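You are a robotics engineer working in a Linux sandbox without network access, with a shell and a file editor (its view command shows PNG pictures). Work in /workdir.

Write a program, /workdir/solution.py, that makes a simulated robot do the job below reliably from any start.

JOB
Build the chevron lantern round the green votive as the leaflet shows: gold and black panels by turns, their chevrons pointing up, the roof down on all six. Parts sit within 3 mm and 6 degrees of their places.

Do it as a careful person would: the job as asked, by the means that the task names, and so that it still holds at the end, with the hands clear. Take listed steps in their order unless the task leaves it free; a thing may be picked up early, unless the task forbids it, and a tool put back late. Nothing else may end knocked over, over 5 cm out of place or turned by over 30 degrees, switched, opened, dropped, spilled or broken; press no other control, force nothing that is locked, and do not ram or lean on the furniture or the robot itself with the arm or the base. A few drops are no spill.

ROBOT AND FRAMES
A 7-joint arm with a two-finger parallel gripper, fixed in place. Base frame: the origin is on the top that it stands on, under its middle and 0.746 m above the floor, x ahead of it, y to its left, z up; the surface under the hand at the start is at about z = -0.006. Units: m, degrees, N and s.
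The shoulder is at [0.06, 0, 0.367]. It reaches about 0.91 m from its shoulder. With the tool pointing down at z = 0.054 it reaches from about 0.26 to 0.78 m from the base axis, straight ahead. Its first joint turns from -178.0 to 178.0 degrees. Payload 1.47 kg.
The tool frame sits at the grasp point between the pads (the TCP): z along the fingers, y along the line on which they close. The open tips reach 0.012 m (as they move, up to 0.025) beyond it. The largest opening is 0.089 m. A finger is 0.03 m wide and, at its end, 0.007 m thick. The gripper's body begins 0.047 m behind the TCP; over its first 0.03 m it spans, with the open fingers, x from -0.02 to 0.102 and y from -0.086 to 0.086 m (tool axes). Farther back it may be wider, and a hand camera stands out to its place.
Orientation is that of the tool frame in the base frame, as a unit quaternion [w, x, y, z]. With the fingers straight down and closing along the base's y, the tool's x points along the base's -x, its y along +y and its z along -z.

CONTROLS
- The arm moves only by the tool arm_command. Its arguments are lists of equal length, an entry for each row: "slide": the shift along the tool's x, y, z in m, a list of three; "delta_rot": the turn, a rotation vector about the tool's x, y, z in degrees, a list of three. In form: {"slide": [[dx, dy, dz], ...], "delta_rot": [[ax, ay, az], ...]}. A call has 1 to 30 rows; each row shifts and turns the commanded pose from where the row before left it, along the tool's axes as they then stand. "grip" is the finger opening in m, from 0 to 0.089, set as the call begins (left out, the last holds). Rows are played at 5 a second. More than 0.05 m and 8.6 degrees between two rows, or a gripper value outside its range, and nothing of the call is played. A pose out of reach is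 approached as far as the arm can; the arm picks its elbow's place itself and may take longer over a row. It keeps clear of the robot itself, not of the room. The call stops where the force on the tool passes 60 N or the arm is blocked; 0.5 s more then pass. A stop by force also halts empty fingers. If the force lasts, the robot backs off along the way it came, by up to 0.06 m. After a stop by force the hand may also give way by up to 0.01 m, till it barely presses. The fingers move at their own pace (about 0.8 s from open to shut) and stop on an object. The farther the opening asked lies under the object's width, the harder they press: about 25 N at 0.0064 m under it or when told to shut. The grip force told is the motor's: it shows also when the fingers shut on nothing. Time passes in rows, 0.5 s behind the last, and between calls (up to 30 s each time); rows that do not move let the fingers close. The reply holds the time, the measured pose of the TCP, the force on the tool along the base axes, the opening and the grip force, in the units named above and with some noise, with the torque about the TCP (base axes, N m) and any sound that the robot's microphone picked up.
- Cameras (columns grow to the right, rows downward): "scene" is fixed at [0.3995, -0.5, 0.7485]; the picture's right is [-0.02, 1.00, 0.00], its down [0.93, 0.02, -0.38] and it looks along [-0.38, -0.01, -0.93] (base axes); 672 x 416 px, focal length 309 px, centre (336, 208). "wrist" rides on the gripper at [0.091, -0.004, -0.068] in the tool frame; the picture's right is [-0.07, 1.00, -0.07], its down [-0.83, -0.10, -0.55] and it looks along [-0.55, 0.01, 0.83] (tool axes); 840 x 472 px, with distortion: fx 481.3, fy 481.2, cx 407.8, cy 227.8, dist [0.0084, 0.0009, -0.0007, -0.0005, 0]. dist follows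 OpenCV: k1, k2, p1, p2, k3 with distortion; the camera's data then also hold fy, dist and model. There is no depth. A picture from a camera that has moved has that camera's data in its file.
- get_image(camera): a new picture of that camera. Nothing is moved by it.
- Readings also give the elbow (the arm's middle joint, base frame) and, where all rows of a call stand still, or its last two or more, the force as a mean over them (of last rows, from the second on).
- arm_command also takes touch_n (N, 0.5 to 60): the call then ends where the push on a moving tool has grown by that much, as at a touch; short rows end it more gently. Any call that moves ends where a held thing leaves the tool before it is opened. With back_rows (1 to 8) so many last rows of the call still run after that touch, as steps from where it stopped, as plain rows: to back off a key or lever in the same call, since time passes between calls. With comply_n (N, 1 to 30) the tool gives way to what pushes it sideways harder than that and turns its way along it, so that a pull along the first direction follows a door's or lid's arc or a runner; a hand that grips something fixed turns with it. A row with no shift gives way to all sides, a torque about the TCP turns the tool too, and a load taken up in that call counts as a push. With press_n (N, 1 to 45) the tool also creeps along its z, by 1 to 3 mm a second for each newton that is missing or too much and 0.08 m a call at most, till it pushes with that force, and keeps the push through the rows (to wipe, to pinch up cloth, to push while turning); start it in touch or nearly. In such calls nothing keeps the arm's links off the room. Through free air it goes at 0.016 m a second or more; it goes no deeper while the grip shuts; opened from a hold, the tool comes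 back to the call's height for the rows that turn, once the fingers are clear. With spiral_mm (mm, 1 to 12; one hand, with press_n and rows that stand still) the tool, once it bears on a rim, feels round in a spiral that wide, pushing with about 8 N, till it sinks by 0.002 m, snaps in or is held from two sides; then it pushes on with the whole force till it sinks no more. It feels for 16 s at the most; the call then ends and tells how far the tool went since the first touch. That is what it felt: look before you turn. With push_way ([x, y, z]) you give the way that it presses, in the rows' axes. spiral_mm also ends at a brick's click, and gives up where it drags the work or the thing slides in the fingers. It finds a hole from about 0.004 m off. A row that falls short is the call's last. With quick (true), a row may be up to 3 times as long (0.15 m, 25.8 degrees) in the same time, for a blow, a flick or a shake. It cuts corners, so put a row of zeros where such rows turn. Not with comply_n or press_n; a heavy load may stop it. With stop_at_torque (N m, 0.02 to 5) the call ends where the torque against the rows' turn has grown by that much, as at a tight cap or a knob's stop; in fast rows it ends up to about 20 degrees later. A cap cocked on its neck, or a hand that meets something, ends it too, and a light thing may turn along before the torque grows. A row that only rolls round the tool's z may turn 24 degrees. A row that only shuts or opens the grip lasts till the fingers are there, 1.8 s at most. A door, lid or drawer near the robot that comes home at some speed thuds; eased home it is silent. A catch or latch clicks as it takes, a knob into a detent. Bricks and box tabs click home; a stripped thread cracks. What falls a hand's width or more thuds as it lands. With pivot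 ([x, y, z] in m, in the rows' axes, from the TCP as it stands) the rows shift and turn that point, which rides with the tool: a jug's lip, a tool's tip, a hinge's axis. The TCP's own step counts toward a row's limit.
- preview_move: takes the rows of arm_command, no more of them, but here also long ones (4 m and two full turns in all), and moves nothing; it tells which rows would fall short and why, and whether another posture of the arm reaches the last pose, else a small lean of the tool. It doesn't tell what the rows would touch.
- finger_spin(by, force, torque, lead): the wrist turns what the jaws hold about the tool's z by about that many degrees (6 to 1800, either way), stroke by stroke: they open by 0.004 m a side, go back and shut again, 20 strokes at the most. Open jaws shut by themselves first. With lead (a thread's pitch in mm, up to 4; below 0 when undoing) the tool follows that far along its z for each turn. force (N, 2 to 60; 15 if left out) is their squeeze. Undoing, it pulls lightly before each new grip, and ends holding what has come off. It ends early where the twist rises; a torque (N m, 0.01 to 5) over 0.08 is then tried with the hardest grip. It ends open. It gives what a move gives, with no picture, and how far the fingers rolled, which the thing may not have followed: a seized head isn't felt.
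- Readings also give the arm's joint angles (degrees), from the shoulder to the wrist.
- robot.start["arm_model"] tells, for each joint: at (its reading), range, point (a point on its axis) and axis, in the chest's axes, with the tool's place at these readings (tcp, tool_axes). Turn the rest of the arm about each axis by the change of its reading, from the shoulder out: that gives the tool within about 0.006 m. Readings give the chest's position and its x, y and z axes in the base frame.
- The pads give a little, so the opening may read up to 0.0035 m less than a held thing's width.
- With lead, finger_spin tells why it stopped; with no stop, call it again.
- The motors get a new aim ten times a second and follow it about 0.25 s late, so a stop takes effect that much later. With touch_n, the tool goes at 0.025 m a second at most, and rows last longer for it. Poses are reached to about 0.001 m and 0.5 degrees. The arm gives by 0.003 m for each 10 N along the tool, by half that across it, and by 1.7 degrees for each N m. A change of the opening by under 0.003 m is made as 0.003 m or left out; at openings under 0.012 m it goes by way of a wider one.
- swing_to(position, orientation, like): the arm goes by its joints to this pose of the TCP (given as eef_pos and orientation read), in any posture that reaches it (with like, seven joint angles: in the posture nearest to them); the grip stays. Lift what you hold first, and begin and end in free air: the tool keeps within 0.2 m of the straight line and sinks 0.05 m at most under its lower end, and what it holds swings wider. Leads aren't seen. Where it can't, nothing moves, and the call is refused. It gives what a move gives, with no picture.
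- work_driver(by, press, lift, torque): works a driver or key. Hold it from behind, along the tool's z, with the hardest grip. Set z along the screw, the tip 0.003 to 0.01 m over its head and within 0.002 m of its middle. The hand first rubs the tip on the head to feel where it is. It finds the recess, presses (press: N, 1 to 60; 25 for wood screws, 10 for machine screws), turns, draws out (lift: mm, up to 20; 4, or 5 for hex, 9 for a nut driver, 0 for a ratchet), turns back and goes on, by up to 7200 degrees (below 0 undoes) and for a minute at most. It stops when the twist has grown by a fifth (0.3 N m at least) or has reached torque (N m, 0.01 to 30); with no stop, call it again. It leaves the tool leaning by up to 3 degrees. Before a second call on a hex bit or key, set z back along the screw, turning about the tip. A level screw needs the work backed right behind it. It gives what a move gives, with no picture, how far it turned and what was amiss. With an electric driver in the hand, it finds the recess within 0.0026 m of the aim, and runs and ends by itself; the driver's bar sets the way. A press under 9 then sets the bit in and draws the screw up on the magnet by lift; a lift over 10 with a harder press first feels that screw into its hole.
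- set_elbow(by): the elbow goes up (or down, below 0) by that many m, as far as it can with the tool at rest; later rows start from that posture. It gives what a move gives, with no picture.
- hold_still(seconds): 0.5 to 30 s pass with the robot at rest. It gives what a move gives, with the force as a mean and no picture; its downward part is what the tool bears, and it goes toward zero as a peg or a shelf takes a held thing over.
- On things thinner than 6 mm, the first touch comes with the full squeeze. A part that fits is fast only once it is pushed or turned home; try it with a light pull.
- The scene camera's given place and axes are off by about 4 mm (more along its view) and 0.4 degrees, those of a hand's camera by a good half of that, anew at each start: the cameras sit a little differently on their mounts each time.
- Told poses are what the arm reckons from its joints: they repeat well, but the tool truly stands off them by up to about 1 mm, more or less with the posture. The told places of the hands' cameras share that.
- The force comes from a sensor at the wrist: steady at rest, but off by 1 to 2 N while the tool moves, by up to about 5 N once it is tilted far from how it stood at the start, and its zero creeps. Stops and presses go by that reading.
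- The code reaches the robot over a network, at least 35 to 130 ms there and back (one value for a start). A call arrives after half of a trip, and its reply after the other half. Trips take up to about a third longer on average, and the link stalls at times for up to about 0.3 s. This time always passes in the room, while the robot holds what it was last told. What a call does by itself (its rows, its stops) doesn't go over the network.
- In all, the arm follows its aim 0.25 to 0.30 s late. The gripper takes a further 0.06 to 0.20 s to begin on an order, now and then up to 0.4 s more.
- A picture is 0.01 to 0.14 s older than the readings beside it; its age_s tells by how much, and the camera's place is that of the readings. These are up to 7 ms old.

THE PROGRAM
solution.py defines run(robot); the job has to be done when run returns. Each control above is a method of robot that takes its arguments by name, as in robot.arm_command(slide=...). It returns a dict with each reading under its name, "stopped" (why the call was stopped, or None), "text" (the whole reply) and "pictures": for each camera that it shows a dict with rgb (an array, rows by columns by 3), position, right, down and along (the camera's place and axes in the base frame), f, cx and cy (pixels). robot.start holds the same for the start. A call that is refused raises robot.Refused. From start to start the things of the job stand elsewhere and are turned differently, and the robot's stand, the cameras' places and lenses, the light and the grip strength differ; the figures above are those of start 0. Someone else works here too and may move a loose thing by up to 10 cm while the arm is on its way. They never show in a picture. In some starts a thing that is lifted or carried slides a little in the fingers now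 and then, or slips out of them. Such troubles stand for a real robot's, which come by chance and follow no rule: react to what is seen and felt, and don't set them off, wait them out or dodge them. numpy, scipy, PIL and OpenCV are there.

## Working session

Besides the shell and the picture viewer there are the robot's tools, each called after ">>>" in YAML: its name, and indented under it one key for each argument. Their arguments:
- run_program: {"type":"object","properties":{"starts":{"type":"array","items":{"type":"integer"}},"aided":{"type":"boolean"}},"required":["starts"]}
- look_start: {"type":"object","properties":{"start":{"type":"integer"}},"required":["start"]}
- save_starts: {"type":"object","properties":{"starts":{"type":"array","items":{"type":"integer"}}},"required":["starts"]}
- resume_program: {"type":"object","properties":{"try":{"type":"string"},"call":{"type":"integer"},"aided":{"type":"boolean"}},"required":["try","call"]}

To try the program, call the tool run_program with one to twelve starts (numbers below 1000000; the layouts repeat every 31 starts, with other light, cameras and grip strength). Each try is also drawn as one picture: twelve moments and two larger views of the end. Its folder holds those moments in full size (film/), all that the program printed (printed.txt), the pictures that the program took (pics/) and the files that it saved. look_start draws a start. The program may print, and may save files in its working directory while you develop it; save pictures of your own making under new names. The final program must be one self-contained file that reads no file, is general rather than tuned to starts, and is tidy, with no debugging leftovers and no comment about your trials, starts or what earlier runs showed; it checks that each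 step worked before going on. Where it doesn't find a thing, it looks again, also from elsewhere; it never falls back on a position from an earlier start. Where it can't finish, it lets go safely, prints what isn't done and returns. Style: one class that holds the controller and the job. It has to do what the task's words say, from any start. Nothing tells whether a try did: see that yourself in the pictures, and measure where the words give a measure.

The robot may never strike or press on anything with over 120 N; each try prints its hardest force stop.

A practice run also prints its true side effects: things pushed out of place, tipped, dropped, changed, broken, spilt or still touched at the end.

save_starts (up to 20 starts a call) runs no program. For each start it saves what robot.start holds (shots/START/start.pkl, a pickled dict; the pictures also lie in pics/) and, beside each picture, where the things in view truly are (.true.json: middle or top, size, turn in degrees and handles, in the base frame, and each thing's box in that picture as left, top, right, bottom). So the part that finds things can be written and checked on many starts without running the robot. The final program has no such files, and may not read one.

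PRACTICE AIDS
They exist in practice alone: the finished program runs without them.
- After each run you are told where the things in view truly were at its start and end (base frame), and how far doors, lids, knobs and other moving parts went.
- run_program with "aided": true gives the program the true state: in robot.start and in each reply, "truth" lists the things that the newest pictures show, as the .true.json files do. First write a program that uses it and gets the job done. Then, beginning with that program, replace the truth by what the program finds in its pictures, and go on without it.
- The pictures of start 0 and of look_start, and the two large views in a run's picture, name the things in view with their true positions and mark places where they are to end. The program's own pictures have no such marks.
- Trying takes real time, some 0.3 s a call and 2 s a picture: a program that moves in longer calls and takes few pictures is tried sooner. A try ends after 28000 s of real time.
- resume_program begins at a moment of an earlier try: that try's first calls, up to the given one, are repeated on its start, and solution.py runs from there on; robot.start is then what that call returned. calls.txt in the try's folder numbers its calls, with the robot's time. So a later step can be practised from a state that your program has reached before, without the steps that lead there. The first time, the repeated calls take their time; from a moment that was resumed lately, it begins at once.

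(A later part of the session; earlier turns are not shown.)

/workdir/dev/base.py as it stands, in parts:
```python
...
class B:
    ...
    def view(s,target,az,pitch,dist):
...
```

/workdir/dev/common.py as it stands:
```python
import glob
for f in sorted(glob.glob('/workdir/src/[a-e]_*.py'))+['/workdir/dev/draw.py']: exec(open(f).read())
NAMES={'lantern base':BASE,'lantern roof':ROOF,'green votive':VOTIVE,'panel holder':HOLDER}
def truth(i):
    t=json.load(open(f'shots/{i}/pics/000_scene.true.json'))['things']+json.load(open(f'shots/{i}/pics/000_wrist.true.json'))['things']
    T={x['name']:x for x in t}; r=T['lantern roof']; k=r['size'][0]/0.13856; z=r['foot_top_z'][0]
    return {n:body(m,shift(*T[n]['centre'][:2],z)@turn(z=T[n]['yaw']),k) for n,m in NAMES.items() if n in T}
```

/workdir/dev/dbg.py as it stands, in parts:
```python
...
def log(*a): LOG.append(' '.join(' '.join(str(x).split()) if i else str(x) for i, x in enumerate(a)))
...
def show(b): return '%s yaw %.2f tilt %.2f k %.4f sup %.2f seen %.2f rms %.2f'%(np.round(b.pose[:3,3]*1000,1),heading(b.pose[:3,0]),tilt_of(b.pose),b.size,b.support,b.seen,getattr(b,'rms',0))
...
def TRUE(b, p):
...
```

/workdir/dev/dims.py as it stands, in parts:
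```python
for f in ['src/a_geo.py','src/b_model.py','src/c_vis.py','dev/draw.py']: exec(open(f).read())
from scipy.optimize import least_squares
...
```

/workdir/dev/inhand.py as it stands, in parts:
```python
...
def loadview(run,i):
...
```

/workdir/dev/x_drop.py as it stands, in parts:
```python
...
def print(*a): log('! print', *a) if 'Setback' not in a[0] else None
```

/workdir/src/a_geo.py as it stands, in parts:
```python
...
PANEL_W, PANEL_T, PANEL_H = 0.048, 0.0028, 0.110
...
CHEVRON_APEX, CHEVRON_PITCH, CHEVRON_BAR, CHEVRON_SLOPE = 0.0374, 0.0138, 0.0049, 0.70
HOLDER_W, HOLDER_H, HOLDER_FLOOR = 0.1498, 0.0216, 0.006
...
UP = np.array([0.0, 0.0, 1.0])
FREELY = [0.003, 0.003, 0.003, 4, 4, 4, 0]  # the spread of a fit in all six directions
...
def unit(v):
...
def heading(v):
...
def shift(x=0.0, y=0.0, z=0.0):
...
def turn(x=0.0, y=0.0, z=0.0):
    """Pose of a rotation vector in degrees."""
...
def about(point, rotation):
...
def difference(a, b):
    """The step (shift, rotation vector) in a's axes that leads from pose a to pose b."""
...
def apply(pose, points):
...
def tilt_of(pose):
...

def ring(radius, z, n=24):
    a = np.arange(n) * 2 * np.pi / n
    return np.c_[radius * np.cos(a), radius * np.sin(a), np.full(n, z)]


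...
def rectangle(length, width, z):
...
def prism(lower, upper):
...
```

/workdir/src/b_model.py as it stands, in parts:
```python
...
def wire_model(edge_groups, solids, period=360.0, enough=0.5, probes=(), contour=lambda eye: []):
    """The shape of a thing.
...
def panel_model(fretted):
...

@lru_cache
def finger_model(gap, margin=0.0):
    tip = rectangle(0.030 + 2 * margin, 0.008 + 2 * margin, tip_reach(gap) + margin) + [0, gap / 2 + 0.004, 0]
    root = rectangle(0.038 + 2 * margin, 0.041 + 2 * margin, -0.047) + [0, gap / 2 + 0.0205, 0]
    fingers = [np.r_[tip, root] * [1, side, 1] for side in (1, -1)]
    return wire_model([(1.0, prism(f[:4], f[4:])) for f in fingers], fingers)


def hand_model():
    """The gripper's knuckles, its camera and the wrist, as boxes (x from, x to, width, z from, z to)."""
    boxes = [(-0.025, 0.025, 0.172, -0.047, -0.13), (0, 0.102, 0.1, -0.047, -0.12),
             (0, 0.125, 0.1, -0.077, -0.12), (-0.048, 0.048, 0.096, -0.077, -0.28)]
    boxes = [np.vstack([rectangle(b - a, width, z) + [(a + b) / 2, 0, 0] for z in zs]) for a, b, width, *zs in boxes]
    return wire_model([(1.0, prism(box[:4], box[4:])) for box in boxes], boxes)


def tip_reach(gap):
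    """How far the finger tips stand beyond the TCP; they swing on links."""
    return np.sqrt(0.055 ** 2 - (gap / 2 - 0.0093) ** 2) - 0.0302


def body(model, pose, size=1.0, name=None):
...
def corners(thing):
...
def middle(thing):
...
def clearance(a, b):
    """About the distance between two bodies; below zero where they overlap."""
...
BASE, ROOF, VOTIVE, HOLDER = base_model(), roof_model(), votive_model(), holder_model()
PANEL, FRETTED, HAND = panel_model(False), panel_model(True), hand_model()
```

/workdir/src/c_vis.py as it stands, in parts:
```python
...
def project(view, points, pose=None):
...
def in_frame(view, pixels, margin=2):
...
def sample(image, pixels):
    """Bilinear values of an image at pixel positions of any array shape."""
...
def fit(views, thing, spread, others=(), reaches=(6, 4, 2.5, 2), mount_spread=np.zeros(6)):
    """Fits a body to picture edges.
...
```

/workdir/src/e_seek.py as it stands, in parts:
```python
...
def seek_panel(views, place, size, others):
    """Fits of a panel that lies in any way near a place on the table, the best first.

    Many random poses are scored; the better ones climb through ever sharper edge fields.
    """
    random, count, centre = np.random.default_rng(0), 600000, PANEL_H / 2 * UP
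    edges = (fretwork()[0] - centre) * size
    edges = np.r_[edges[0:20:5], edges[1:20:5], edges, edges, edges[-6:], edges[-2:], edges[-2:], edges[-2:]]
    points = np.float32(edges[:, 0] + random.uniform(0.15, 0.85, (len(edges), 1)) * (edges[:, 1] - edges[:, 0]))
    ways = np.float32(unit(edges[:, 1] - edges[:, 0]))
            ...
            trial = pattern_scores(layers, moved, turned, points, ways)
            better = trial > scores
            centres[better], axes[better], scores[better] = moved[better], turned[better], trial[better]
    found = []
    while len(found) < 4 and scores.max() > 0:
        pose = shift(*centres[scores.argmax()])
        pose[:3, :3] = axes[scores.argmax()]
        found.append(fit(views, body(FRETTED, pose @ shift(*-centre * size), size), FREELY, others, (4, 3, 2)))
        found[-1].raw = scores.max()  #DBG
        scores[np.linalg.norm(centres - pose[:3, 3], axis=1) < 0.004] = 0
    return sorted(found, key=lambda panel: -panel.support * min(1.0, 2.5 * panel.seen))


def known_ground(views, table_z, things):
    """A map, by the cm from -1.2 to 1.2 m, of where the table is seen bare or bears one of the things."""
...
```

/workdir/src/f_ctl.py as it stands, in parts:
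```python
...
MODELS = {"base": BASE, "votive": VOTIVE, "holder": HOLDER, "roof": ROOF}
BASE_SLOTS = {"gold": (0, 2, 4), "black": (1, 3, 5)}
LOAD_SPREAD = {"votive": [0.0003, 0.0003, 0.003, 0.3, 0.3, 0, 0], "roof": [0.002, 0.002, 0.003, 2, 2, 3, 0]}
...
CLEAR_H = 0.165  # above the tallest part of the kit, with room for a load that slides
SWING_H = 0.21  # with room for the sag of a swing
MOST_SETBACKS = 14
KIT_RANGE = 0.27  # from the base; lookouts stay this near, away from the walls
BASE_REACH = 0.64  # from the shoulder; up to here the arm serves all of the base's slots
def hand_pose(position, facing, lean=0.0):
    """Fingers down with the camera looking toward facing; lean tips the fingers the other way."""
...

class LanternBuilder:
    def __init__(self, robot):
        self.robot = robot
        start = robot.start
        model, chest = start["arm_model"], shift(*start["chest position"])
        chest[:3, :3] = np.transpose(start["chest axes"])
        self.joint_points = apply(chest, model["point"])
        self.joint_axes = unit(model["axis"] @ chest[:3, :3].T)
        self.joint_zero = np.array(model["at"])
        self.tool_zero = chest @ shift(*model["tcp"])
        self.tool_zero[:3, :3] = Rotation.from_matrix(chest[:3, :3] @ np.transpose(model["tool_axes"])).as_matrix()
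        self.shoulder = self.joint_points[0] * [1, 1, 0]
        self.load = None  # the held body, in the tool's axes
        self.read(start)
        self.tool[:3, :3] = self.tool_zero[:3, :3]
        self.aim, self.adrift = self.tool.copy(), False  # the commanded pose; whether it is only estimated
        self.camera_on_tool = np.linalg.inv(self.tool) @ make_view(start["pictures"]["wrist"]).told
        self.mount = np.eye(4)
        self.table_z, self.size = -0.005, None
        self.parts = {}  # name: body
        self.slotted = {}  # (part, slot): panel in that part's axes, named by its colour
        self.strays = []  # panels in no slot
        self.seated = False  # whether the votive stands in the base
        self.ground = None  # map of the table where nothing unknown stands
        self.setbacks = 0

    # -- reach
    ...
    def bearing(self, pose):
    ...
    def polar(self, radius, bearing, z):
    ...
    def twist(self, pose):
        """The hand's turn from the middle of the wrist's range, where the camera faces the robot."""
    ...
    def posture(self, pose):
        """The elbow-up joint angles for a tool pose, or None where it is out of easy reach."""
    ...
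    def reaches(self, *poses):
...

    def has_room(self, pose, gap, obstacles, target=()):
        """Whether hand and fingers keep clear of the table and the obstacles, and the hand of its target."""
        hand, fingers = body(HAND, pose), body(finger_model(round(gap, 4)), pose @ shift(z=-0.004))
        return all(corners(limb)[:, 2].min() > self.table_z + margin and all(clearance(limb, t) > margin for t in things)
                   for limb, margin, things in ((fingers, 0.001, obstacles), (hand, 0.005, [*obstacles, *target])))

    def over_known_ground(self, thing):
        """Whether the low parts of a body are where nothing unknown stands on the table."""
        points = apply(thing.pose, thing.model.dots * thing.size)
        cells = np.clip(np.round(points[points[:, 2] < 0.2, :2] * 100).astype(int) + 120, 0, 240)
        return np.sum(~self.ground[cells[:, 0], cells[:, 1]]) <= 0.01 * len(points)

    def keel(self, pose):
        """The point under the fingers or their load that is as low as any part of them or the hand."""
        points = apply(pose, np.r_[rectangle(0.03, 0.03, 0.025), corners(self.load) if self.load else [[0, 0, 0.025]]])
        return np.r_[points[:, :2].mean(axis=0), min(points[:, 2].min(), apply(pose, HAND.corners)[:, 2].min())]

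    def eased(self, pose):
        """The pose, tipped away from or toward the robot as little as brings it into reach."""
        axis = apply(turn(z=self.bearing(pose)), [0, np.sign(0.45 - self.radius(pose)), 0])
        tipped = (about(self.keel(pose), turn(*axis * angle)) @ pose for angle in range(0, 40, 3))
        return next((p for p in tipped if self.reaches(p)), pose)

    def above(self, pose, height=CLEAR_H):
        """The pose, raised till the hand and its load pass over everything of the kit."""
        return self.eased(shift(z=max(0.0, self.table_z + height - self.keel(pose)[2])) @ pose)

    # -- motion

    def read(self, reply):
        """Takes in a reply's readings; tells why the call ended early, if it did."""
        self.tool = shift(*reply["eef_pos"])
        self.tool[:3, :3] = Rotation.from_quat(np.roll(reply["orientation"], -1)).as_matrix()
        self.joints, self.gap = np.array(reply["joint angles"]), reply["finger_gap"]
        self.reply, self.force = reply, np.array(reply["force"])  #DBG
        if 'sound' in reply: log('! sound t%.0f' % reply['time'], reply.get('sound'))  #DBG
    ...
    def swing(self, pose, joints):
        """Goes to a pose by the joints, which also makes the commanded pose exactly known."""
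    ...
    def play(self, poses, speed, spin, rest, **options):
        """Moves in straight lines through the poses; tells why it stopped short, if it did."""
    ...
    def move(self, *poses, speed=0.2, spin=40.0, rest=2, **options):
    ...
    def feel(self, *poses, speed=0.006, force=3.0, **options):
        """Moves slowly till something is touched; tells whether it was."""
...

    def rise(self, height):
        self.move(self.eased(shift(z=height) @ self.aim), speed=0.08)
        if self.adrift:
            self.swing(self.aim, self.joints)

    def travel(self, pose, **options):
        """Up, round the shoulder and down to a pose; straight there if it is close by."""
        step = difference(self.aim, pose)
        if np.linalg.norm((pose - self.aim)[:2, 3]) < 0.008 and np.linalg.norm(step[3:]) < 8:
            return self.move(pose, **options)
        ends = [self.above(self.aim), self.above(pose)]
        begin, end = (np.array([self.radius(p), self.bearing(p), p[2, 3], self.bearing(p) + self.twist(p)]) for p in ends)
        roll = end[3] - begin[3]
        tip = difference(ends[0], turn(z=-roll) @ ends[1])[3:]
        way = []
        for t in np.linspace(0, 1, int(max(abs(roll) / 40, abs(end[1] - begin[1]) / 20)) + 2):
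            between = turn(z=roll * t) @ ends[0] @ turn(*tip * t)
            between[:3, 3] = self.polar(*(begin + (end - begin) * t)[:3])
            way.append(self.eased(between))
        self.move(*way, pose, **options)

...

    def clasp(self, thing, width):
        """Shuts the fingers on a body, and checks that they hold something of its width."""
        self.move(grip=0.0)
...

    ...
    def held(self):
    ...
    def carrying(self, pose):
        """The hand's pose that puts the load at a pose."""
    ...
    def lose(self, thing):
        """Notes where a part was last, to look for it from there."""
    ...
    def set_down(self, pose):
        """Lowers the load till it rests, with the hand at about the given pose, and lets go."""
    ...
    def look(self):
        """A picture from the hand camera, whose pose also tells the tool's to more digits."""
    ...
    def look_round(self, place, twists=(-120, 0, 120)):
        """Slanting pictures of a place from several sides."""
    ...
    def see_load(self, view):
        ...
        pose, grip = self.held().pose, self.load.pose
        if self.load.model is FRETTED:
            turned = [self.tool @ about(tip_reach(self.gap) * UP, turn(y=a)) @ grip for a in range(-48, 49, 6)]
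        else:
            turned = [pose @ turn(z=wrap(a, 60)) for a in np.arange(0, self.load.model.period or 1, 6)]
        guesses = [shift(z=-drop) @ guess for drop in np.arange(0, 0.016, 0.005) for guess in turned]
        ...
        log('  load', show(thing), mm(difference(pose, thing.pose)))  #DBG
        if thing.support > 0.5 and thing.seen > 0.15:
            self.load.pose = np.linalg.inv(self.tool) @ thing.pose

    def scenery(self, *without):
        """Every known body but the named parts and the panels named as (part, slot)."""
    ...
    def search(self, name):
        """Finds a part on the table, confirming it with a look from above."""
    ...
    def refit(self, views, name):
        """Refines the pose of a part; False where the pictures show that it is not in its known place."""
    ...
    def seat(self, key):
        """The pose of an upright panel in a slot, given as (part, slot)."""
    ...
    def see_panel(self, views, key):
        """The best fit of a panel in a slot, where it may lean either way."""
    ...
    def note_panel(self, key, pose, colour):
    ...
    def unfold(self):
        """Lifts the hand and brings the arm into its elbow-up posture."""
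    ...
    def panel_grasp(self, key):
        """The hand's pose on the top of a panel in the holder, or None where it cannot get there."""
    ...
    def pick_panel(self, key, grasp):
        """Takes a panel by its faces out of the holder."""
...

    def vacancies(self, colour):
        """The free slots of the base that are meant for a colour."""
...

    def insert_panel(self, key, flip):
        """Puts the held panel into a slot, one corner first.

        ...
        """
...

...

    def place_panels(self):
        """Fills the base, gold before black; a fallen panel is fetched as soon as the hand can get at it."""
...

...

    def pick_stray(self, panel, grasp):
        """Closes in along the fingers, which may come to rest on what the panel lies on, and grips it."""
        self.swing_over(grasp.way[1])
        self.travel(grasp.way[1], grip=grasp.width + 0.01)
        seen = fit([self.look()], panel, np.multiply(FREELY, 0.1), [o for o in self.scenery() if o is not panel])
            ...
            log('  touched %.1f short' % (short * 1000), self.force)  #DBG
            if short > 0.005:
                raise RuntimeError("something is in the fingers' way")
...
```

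View /workdir/tmp/p.png

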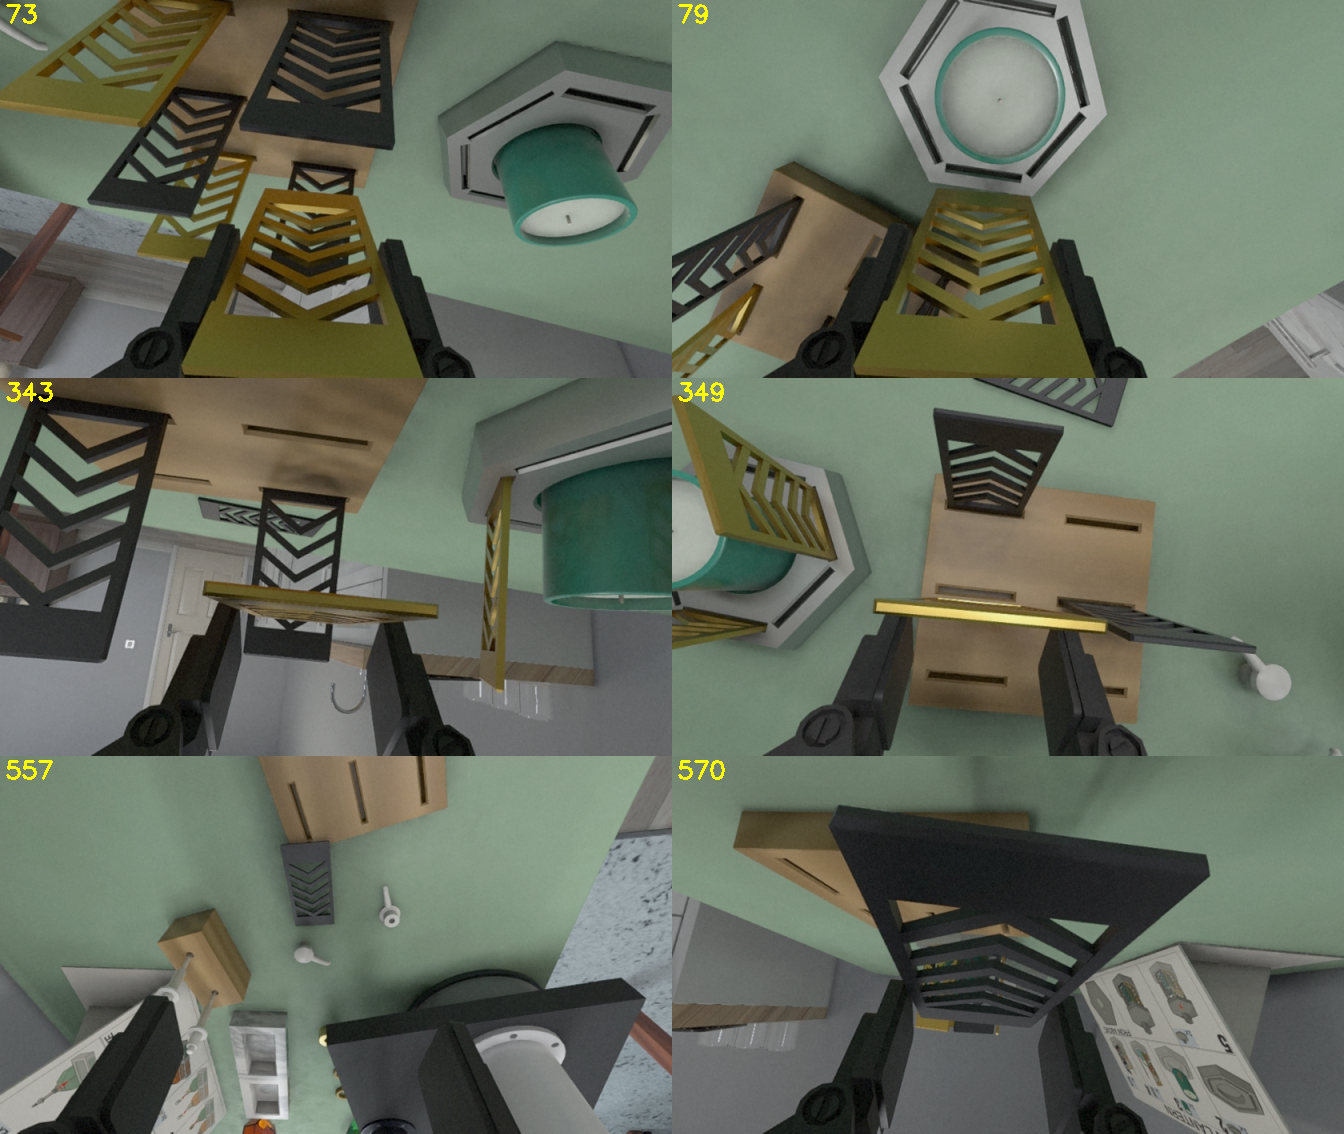

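```bash
cd /workdir && cat > dev/fing.py <<'E'
exec(open('dev/inhand.py').read().split("if __name__")[0])
v,k,tool=loadview('022_start24',349); S=5
y,z=np.meshgrid(np.arange(-80,80,1/S)/1000,np.arange(30,-45,-1/S)/1000)
P=project(v,apply(tool,np.stack([0*y+0.015,y,z],-1))); im=sample(v.rgb,P)*in_frame(v,P,0)[...,None]
im=np.ascontiguousarray((255*(im/255)**0.5).astype(np.uint8)[...,::-1])
for e in finger_model(0.0517).edges:
    q=[(int((p[1]*1000+80)*S),int((30-p[2]*1000)*S)) for p in e]; cv2.line(im,*q,(0,0,255),1)
f=cv2.imread(sorted(glob.glob('runs/022_start28/film/*'))[5]); print(f.shape,sorted(glob.glob('runs/022_start28/film/*')))
f=cv2.resize(f,None,fx=800/f.shape[1],fy=800/f.shape[1])
cv2.imwrite('tmp/p.png',np.vstack([im,f]))
E
python3 dev/fing.py; python3 dev/calls.py 022_start27 117 124 | cut -c1-250
```

```text
(400, 640, 3) ['runs/022_start28/film/00_0s.png', 'runs/022_start28/film/01_43s.png', 'runs/022_start28/film/02_82s.png', 'runs/022_start28/film/03_119s.png', 'runs/022_start28/film/04_180s.png', 'runs/022_start28/film/05_278s.png', 'runs/022_start28/film/06_394s.png', 'runs/022_start28/film/07_555s.png', 'runs/022_start28/film/08_766s.png', 'runs/022_start28/film/09_903s.png', 'runs/022_start28/film/10_1059s.png', 'runs/022_start28/film/11_1217s.png']
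117 arm_command {'slide': 1} (272.0, [0.3313, 0.1283, 0.2903], [29.4, -32.0, -3.9, 152.3, -2.3, 59.7, 46.9], [0.0, -0.1, 0.3], 0.0888) 
118 swing_to {'position': [0.33, 0.13, 0.29], 'like': [25.28, -32.0, -0.0, 152.39, 0.0, 59.61, 44.87]} (272.9, [0.3313, 0.1281, 0.2903], [24.8, -32.0, 0.4, 152.3, 0.4, 59.6, 44.6], [0.1, 0.0, 0.4], 0.0888) 
119 swing_to {'position': [0.2, 0.09, 0.23], 'like': [33.65, -60.67, 0.0, 175.46, 0.0, 71.21, -38.24]} (275.4, [0.1964, 0.0903, 0.2293], [33.6, -60.8, -0.1, 175.6, 0.0, 71.1, -38.3], [0.6, 0.1, 0.5], 0.0888) 
120 swing_to {'position': [0.19, 0.09, 0.23], 'like': [45.7, -44.44, 0.14, 167.8, -8.85, 74.91, -22.41]} (276.5, [0.1942, 0.0892, 0.2333], [45.0, -44.3, 0.6, 167.8, -8.5, 74.8, -23.1], [0.4, -0.2, 0.0], 0.0888) 
121 arm_command {'slide': 7, 'grip': np.float64(0.05581296537139272)} (277.9, [0.1937, 0.089, 0.1094], [40.7, -14.7, 2.4, 175.3, -14.6, 38.1, -16.0], [0.4, 0.0, 0.4], 0.056) 
122 arm_command {'slide': 2, 'grip': 0.068} (279.4, [0.1938, 0.0891, 0.1094], [40.7, -14.8, 2.4, 175.4, -14.6, 38.1, -16.0], [0.6, -0.2, 0.2], 0.068) 
123 arm_command {'slide': 7} (281.4, [0.1944, 0.089, 0.1793], [43.6, -35.2, 1.5, 172.9, -9.2, 60.7, -21.4], [0.3, -0.2, 0.1], 0.068) 
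```

View /workdir/tmp/p.png

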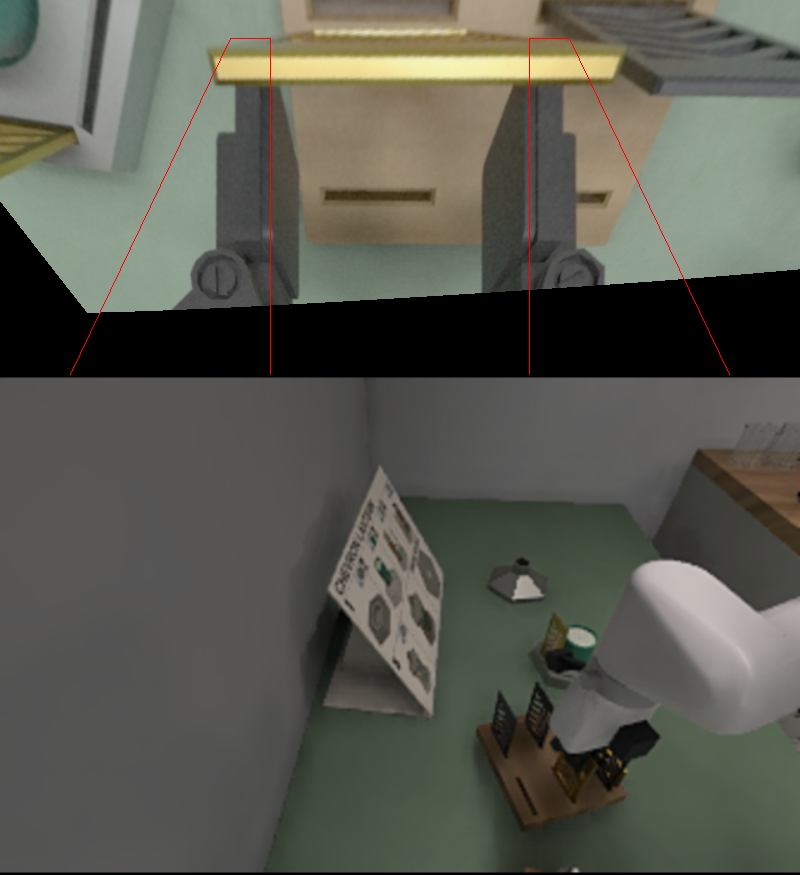

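```bash
cd /workdir && python3 - <<'E'
def edit(p):
    global s, path
    path=p; s=open(p).read()
def save(): open(path,'w').write(s)
def rep(a,b,n=1):
    global s
    assert s.count(a)==n,(a,s.count(a))
    s=s.replace(a,b)
def between(a,b,new):
    global s
    i=s.index(a); j=s.index(b,i); s=s[:i]+new+s[j:]

edit('src/a_geo.py')
rep('''def ring(radius''','''def righting(v):
    """The rotation vector that turns a direction straight up."""
    return unit(np.cross(v, UP)) * np.degrees(np.arccos(np.clip(v[2], -1, 1)))


def ring(radius''')
save()

edit('src/b_model.py')
between('@lru_cache','def tip_reach','''@lru_cache
def finger_model(gap, margin=0.0):
    def section(width, thickness, z):
        return rectangle(width + 2 * margin, thickness + 2 * margin, z + margin) + [0, (gap + thickness) / 2, 0]

    pad = np.r_[section(0.030, 0.008, tip_reach(gap)), section(0.032, 0.013, tip_reach(gap) - 0.04)]
    link = np.r_[pad[4:], section(0.038, 0.041, -0.047)]
    parts = [part * [1, side, 1] for part in (pad, link) for side in (1, -1)]
    return wire_model([(1.0, prism(part[:4], part[4:])) for part in parts], parts)


@lru_cache
def hand_model(gap):
    """The gripper's knuckles, its camera and the wrist, as boxes (x from, x to, width, z from, z to)."""
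    boxes = [(-0.025, 0.025, max(0.115, gap + 0.085), -0.047, -0.13), (0, 0.102, 0.1, -0.047, -0.12),
             (0, 0.125, 0.1, -0.077, -0.12), (-0.048, 0.048, 0.096, -0.077, -0.28)]
    boxes = [np.vstack([rectangle(b - a, width, z) + [(a + b) / 2, 0, 0] for z in zs]) for a, b, width, *zs in boxes]
    return wire_model([(1.0, prism(box[:4], box[4:])) for box in boxes], boxes)


''')
rep('PANEL, FRETTED, HAND = panel_model(False), panel_model(True), hand_model()','PANEL, FRETTED = panel_model(False), panel_model(True)')
save()

edit('src/e_seek.py')
rep('''"""Fits of a panel that lies in any way near a place on the table, the best first.''','''"""Fits of a panel that lies in any way near a place on the table.''')
rep('''    return sorted(found, key=lambda panel: -panel.support * min(1.0, 2.5 * panel.seen))
''','''    return found


def evidence(panel):
    return panel.support * min(1.0, 2.5 * panel.seen)
''')
rep("        found[-1].raw = scores.max()  #DBG\n","")
save()

edit('src/f_ctl.py')
rep("MOST_SETBACKS = 14\n","MOST_SETBACKS = 20\nNEAREST = 0.25  # from the robot's axis, for a hand near the table\n")
rep('''        self.setbacks = 0
''','''        self.tried = []  # the hand's poses on fallen panels so far
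        self.setbacks = 0
''')
between('    def has_room','    def over_known_ground','''    def has_room(self, pose, gap, obstacles, target=()):
        """Whether the hand keeps clear of table, obstacles and target; the fingers may just touch down."""
        hand, fingers = body(hand_model(round(gap, 4)), pose), body(finger_model(round(gap, 4)), shift(z=0.003) @ pose)
        return self.is_clear(fingers, obstacles, 0.001) and self.is_clear(hand, [*obstacles, *target], 0.005)

    def is_clear(self, thing, others, margin):
        return corners(thing)[:, 2].min() > self.table_z + margin and all(clearance(thing, o) > margin for o in others)

''')
rep("apply(pose, HAND.corners)","apply(pose, hand_model(0.089).corners)")
between('    def above','    # -- motion','''    def way_to(self, pose, height):
        """Poses that lead round the shoulder to above a pose, with the hand and its load over a height."""
        def raised(p):
            return self.eased(shift(z=max(0.0, self.table_z + height - self.keel(p)[2])) @ p)

        ends = raised(self.aim), raised(pose)
        begin, end = (np.array([self.radius(p), self.bearing(p), p[2, 3], self.bearing(p) + self.twist(p)]) for p in ends)
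        roll = end[3] - begin[3]
        tip = difference(ends[0], turn(z=-roll) @ ends[1])[3:]
        way = []
        for t in np.linspace(0, 1, int(max(*np.abs(end - begin) / [0.07, 9, 1, 25], np.linalg.norm(tip) / 15)) + 2):
            between = turn(z=roll * t) @ ends[0] @ turn(*tip * t)
            between[:3, 3] = self.polar(*(begin + (end - begin) * t)[:3])
            way.append(raised(between))
        return way

    def may_pass(self, way, gap, obstacles, target=()):
        """Whether the hand has room at some low poses, also among things that are no part of the kit."""
        return all(tilt_of(pose) > 118 and abs(self.twist(pose)) < 155 and np.hypot(*pose[:2, 3]) > NEAREST
                   and self.over_known_ground(body(hand_model(round(gap, 4)), pose))
                   and self.has_room(pose, gap, obstacles, target) for pose in way)

    def may_carry(self, way):
        """Whether the arm can take its load along a low way, without a leap of its joints."""
        others, loads = self.scenery(), [body(self.load.model, pose @ self.load.pose, self.size) for pose in way]
        return (all(self.over_known_ground(load) and self.is_clear(load, others, 0.01) for load in loads)
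                and self.may_pass(way, self.gap + 0.02, others) and self.reaches(*way)
                and np.abs(np.diff([self.joints, *map(self.posture, way)], axis=0)).max() < 40)

''')
between('        ends = [self.above(self.aim)','    def clasp','''        self.move(*self.way_to(pose, CLEAR_H), pose, **options)

    def swing_over(self, pose):
        """Gets above a pose by the joints, so that a leaning hand does not wind up the wrist.

        A panel that is held only by its edges stays as low as there is room.
        """
        lower = (self.way_to(pose, h) for h in (0.04, 0.07, 0.11, 0.15) if self.load and self.load.model is FRETTED)
        way = next(filter(self.may_carry, lower), None) or self.way_to(pose, SWING_H)
        log('  swing over at %.2f' % (self.keel(way[0])[2] - self.table_z), len(way))  #DBG
        self.play(way[:1], 0.1, 40, 0)
        for stop in filter(self.reaches, way):
            self.swing(stop, self.posture(stop))

''')
rep('''        if self.load.model is FRETTED:
            turned''','''        if self.load.model is FRETTED:
            if abs(unit(middle(self.held()) - view.pose[:3, 3]) @ pose[:3, 1]) < 0.5:
                return
            turned''')
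rep("        if thing.support > 0.5 and thing.seen > 0.15:","        if thing.support > (0.7 if thing.model is FRETTED else 0.5) and thing.seen > 0.15:")
between('    def vacancies','    def insert_panel','''    def vacancies(self, kind):
        """The free slots of the holder, or those of the base that are meant for a colour."""
        return [key for key in SLOTS[kind] if key not in self.slotted]

''')
rep('''BASE_SLOTS = {"gold": (0, 2, 4), "black": (1, 3, 5)}''','''SLOTS = {"gold": [("base", i) for i in (0, 2, 4)], "black": [("base", i) for i in (1, 3, 5)],
         "holder": [("holder", i) for i in range(6)]}''')
between('    def place_panels','    def pick_stray','''    def next_move(self):
        """The slots from and to which a panel goes next: gold first, and black aside for a fallen gold one."""
        sources = [key for key in SLOTS["holder"] if key in self.slotted and self.panel_grasp(key) is not None]
        if not sources:
            raise RuntimeError("no panel is left that can be taken")
        first = min(sources, key=lambda key: (self.slotted[key].name != "gold", -self.radius(self.seat(key))))
        for stray in self.strays:
            if stray.support and stray.name == "gold" != self.slotted[first].name:
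                distance = {key: clearance(stray, body(PANEL, self.seat(key), self.size)) for key in SLOTS["holder"]}
                near, far = min(sources, key=distance.get), max(self.vacancies("holder"), key=distance.get)
                if distance[far] > distance[near] + 0.015:
                    log('! aside', near, far)  #DBG
                    return near, far
        return first, self.vacancies(self.slotted[first].name)[0]

    def place_panels(self):
        """Fills the base; a fallen panel is fetched as soon as the hand can get at it."""
        while self.vacancies("gold") or self.vacancies("black"):
            if any(self.rescue(stray) for stray in list(self.strays)):
                continue
            source, key = self.next_move()
            self.pick_panel(source, self.panel_grasp(source))
            hands = {flip: self.carrying(self.seat(key) @ turn(z=flip) @ shift(z=0.015) @ turn(y=5)) for flip in (0, 180)}
            self.insert_panel(key, min(hands, key=lambda flip: (not self.reaches(hands[flip]), abs(self.twist(hands[flip])))))

    # -- fallen panels

    def find_stray(self, last):
        """Looks for a panel round its last place and round the kit; also maps the free ground."""
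        for place in (middle(last), middle(self.parts["holder"]), middle(self.parts["base"])):
            views = self.look_round(place)
            for name in ("holder", "base", "roof"):
                if name not in self.parts or not self.refit(views, name):
                    self.search(name)
            for key, known in self.slotted.items():
                self.note_panel(key, self.see_panel(views, key).pose, known.name)
            others = self.scenery()
            found = [fit(views, body(FRETTED, last.pose, self.size), FREELY, others)]
            if evidence(found[0]) < 0.8:
                found += seek_panel(views, np.r_[place[:2], self.table_z], self.size, others)
            log('  seek', [('%.2f %.2f' % (q.support, q.seen)) for q in found])  #DBG
            if max(map(evidence, found)) < PANEL.enough:
                continue
            views += self.look_round(middle(max(found, key=evidence)), (-60, 60))
            poses = [p.pose @ shift(z=i * CHEVRON_PITCH * self.size) for p in found for i in (0, -0.5, 0.5, -1, 1)]
            panel = max((fit(views, body(FRETTED, pose, self.size), FREELY, others) for pose in poses), key=evidence)
            log('stray', show(panel), 'middle', middle(panel).round(3), 'roll %.0f' % np.degrees(np.arcsin(panel.pose[2, 0])), TRUE(self, panel))  #DBG
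            if evidence(panel) > 0.62:
                self.ground = known_ground(views, self.table_z, [panel, *others])
                return self.settled(panel)
        return None

    def settled(self, panel):
        """The panel, made level if it lies flat on the table or on the holder."""
        for z in self.table_z + (np.array([0, HOLDER_H]) + PANEL_T / 2) * self.size:
            if np.ptp(corners(panel)[:, 2]) < 0.007 and abs(middle(panel)[2] - z) < 0.0035:
                panel.pose = shift(*panel.pose[:2, 3], z) @ turn(z=heading(panel.pose[:3, 2]) + 90) @ turn(x=90)
        return panel

    def awkwardness(self, hand):
        """Grows with the hand's lean and twist, and with each time that such a pose was tried."""
        repeats = sum(np.linalg.norm(difference(hand, pose) / np.repeat([0.02, 20], 3)) < 1 for pose in self.tried)
        return ((180 - tilt_of(hand)) / 45) ** 2 + (self.twist(hand) / 180) ** 2 + 0.5 * repeats

    def stray_grasps(self, panel):
        """The free grasps on a loose panel: by its faces, which is best, or by its long edges."""
        w, t, h = np.array([PANEL_W, PANEL_T, PANEL_H]) * self.size
        sites = [(shift(z=z * h) @ turn(x=side) @ turn(z=90), FRETTED, w, {0.01: 0.5, 0.006: 0.8, 0.002: 1.2})
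                 for z in (0.88, 0.78, 0.68, 0.58, 0.48, 0.35, 0.2) for side in (90, -90)]
        sites += [(shift(x * w, 0, z * h) @ turn(y=way), PANEL, t, {0.026: 0.0, 0.018: 0.2})
                  for x, z, way in [(0, 1, 180), (0, 0, 0), *((x, z, -180 * x) for x in (0.5, -0.5) for z in (0.85, 0.6, 0.2))]]
        others = self.scenery()
        for (site, model, width, depths), flip, lean in product(sites, (0, 180), range(-75, 76, 5)):
            for depth, weakness in depths.items():
                hand = tips_at(panel.pose @ site @ turn(z=flip) @ shift(z=depth), lean, width)
                way = [hand, hand @ shift(z=-0.03), shift(z=0.04) @ hand @ shift(z=-0.03), shift(z=0.04) @ hand]
                if self.may_pass(way, width + 0.01, others, [panel]):
                    lever = np.linalg.norm((middle(panel) - (panel.pose @ site)[:3, 3])[:2])
                    yield SimpleNamespace(way=way, model=model, width=width, grip=np.linalg.inv(hand) @ panel.pose,
                                          cost=self.awkwardness(hand) + weakness + 4 * lever)
                    break

    def stand_for(self, grip, gap, colour):
        """The best (hand's pose, slot, flip) to stand up a panel that is held in a given way, or None."""
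        keys = self.vacancies(colour) + self.vacancies("holder")
        hands = {(key, flip): self.seat(key) @ turn(z=flip) @ np.linalg.inv(grip) for key, flip in product(keys, (0, 180))}
        for (key, flip), hand in sorted(hands.items(), key=lambda item: self.awkwardness(item[1])):
            way = [hand, shift(z=0.012) @ hand @ grip @ turn(y=5) @ np.linalg.inv(grip), shift(z=0.06) @ hand]
            if self.may_pass(way, gap + 0.012, self.scenery()) and self.reaches(*way):
                return hand, key, flip
        return None

    def plan_rescue(self, panel):
        """The best grasp from which a loose panel can be stood up, or else the best of all."""
        grasps = sorted(self.stray_grasps(panel), key=lambda g: g.cost + ((180 - tilt_of(g.grip)) / 45) ** 2)
        direct = (g for g in grasps if tilt_of(g.grip) > 118 and self.reaches(*g.way) and self.stand_for(g.grip, g.width, panel.name))
        indirect = (g for g in sorted(grasps, key=lambda g: g.cost) if self.reaches(*g.way))
        return next(direct, None) or next(indirect, None)

    def plan_drag(self, panel):
        """A pose of the shut fingers on a loose panel, and a slide that gives it more room; or None."""
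        def room(slide):
            centre = middle(panel)[:2] + slide[:2]
            return min(np.hypot(*centre) - 0.18, *(np.hypot(*centre - middle(o)[:2]) for o in others))

        def unhindered(slide):
            stages = (body(PANEL, shift(*slide * t) @ panel.pose, self.size) for t in (0.15, 0.3, 0.5, 0.75, 1))
            return all(self.over_known_ground(stage) and all(
                clearance(stage, o) > min(clearance(panel, o) - 0.001, 0.002) for o in others) for stage in stages)

        others = self.scenery()
        sites = apply(panel.pose, np.outer((0.5, 0.1, 0.92), PANEL_H * self.size * UP))
        hands = (tips_at(hand_pose(site + 0.003 * UP, facing), lean, 0.0)
                 for site, facing, lean in product(sites, range(0, 360, 20), (0, 20, 40, 55)))
        hands = sorted((h for h in hands if self.may_pass([h, shift(z=0.05) @ h], 0.0, others, [panel])), key=self.awkwardness)
        slides = [s for s in (*ring(0.06, 0), *ring(0.03, 0)) if room(s) > room(0 * s) + 0.012 and unhindered(s)]
        for slide, hand in product(sorted(slides, key=room, reverse=True), hands):
            way = [shift(*slide * t) @ hand for t in (1, 0.5, 0)]
            if self.may_pass(way, 0.0, others) and self.reaches(*way, shift(z=0.05) @ hand):
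                return hand, slide
        return None

    def drag(self, hand, slide):
        """Slides a loose panel along under the lightly pressed finger tips."""
        log('drag lean %.0f twist %.0f' % (180 - tilt_of(hand), self.twist(hand)), slide.round(3))  #DBG
        self.tried.append(hand)
        self.swing_over(hand)
        self.travel(shift(z=0.04) @ hand, grip=0.0)
        if self.feel(shift(z=-0.01) @ hand, speed=0.012):
            self.play([self.aim] * 4 + [shift(*slide) @ self.aim], 0.015, 5, 0, press_n=5, push_way=(-hand[2, :3]).tolist())
            self.aim, self.adrift = self.tool, True
        self.rise(0.05)

    def lay_flat(self):
        """Lays the held panel on a free patch of the table, its top toward the robot, to be stood up from there."""
        pose, others = self.held().pose, self.scenery()
        spots = [self.polar(radius, self.bearing(self.parts["holder"].pose) + angle, self.table_z)
                 for radius in np.arange(0.42, 0.65, 0.04) for angle in range(-70, 71, 5)]
        spots.sort(key=lambda spot: np.linalg.norm(spot - pose[:3, 3]))
        levellings = sorted((righting(side * pose[:3, 1]) for side in (1, -1)), key=np.linalg.norm)
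        for share, levelling, way, spot in product((1, 0.7, 0.4), levellings, (0, 25, -25), spots):
            toward = self.bearing(shift(*spot)) + 180 + way
            flat = shift(*spot) @ turn(z=toward + 90) @ turn(x=90)
            hand = self.carrying(flat @ np.linalg.inv(about(pose[:3, 3], turn(*levelling)) @ pose) @ pose)
            laid = turn(z=toward - heading((turn(*levelling) @ pose)[:3, 2])) @ turn(*levelling * share) @ pose
            laid[:3, 3] = spot
            hand = self.carrying(laid)
            hand = shift(z=self.table_z - self.keel(hand)[2]) @ hand
            patch = body(PANEL, flat @ shift(z=-0.4 * PANEL_H), 1.8)
            regrasp = tips_at(hand_pose(apply(flat, 0.08 * UP), toward), 45, PANEL_W) @ shift(z=-0.03)
            if (self.over_known_ground(patch) and all(clearance(patch, o) > 0.02 for o in others)
                    and self.may_pass([hand, regrasp], self.gap + 0.012, others)
                    and self.reaches(regrasp, hand, shift(z=0.07) @ hand)):
                log('lay flat', share, way, spot.round(2), 'lean %.0f' % (180 - tilt_of(hand)))  #DBG
                self.swing_over(shift(*(hand - self.aim)[:3, 3]) @ self.aim)
                return self.set_down(hand)
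        raise RuntimeError("there is no room to lay a panel down")

    def rescue(self, stray):
        """Brings a fallen panel one step nearer to standing in a slot; False where it cannot be got at."""
        stray.support = 0.0
        panel = self.find_stray(stray)
        if not panel:
            return False
        panel.name, remaining = stray.name, [s for s in self.strays if s is not stray]
        for key in self.vacancies(panel.name) + self.vacancies("holder"):
            if tilt_of(panel.pose) < 8 and np.linalg.norm((panel.pose - self.seat(key))[:3, 3]) < 0.004:
                log('stray stands in', key)  #DBG
                self.note_panel(key, panel.pose, panel.name)
                self.strays = remaining
                return True
        grasp = self.plan_rescue(panel)
        stroke = None if grasp else self.plan_drag(panel)
        self.strays = [*remaining, panel]
        if stroke:
            self.drag(*stroke)
            raise RuntimeError("a fallen panel had to be drawn out")
        if not grasp:
            log('! no grasp')  #DBG
            return False
        log('grasp', 'edge' if grasp.width > 0.01 else 'face', 'lean %.0f twist %.0f then %.0f cost %.2f' % (180 - tilt_of(grasp.way[0]), self.twist(grasp.way[0]), 180 - tilt_of(grasp.grip), grasp.cost), np.linalg.inv(grasp.grip)[:3, 3].round(3))  #DBG
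        self.pick_stray(panel, grasp)
        self.strays = remaining
        self.rise(0.025, speed=0.03)
        self.look()
        stand = self.stand_for(self.load.pose, self.gap, panel.name)
        log('stand', stand and (*stand[1], 'lean %.0f twist %.0f' % (180 - tilt_of(stand[0]), self.twist(stand[0]))))  #DBG
        if not stand:
            self.lay_flat()
            raise RuntimeError("a fallen panel has to be gripped anew")
        self.swing_over(about(self.aim[:3, 3], turn(*righting(self.held().pose[:3, 2]))) @ self.aim)
        self.swing_over(stand[0])
        self.insert_panel(*stand[1:])
        self.unfold()
        return True

''')
rep('''            hand = self.carrying(flat @ np.linalg.inv(about(pose[:3, 3], turn(*levelling)) @ pose) @ pose)
''','')
rep('''    def rise(self, height):
        self.move(self.eased(shift(z=height) @ self.aim), speed=0.08)''','''    def rise(self, height, speed=0.08):
        self.move(self.eased(shift(z=height) @ self.aim), speed=speed)''')
rep('''        self.swing_over(grasp.way[1])
''','''        self.tried.append(grasp.way[0])
        self.swing_over(grasp.way[1])
''')
rep("            if short > 0.005:","            if short > 0.006:")
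rep('''

class LanternBuilder:''','''

def tips_at(site, lean, gap):
    """The hand's pose, leaning from a site's z axis, with the leading corners of its finger tips at the site."""
    return site @ turn(y=lean) @ shift(np.sign(lean) * 0.015, 0, -tip_reach(gap))


class LanternBuilder:''')
save()
E
cat > dev/x_drop.py <<'E'
_pick = LanternBuilder.pick_panel
def pick(b, key, grasp):
    _pick(b, key, grasp)
    if not hasattr(b, 'rng'):
        b.rng = np.random.default_rng(int(b.size * 1e7)); b.when = b.rng.choice(6, DROPS, replace=False)
    n = len([k for k in b.slotted if k[0] == 'base'])
    if n in b.when and not b.strays:
        b.when = b.when[b.when != n]
        b.move(shift(*b.rng.normal(0, [0.002, 0.002, 0]) + b.rng.uniform(0.02, 0.1) * UP) @ b.aim @ turn(*b.rng.normal(0, 3, 3)))
        b.lose(b.held()); b.move(grip=0.02); b.move(shift(z=0.05) @ b.aim)
        raise RuntimeError('practice drop %d' % n)
LanternBuilder.pick_panel = pick
DROPS = 2
MOST_SETBACKS = 10
def print(*a): log('! print', *a) if 'Setback' not in a[0] else None
LanternBuilder.place_roof = lambda b: None
E
cat > dev/res.sh <<'E'
#!/bin/bash
# rescue-related log lines
for r in "$@"; do echo "== $r"; awk '/^#/{n=$1; next} /^pick/{on=0} /^stray|^!|^roof sits|Error|REFUSED/{on=1} on{print n, $0}' runs/$r/log.txt | grep -E '^#[0-9]+ (!|stray|grasp|drag|  swing|  touched|clasp gap 0.0000|  load|stand|lay| slid|roof sits|REFUSED)|Error' | sed -E 's/ k [0-9.]+//; s/ rms [0-9.]+//; s/(  load|  close|stray|roof sits) \[[^]]*\] yaw [-0-9.]+/\1/; s/(clasp gap [0-9.]+) .*/\1/; s/place_panels //; s/(slid [-0-9.]+) .*/\1/; s/ TRUE . err / e/; s/\] tilt [0-9]+$/]/; s/ middle//; s/ seen [0-9.]+//; s/^#//; s/ short .*//; s/setback t[0-9]+ //; s/swing over at/sw/; s/load tilt [0-9.]+/load/; s/(tilt [0-9]+)\.[0-9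]+/\1/; s/(lost.*\]).*/\1/; s/ +/ /g' | cut -c1-130 | awk '{if($1==p){$1=""; printf " |%s",$0} else {printf "%s%s",(NR>1?"\n":""),$0; p=$1}} END{print ""}'; done
E
./mk.sh dev/x_drop.py
```

```text
(no output)
```

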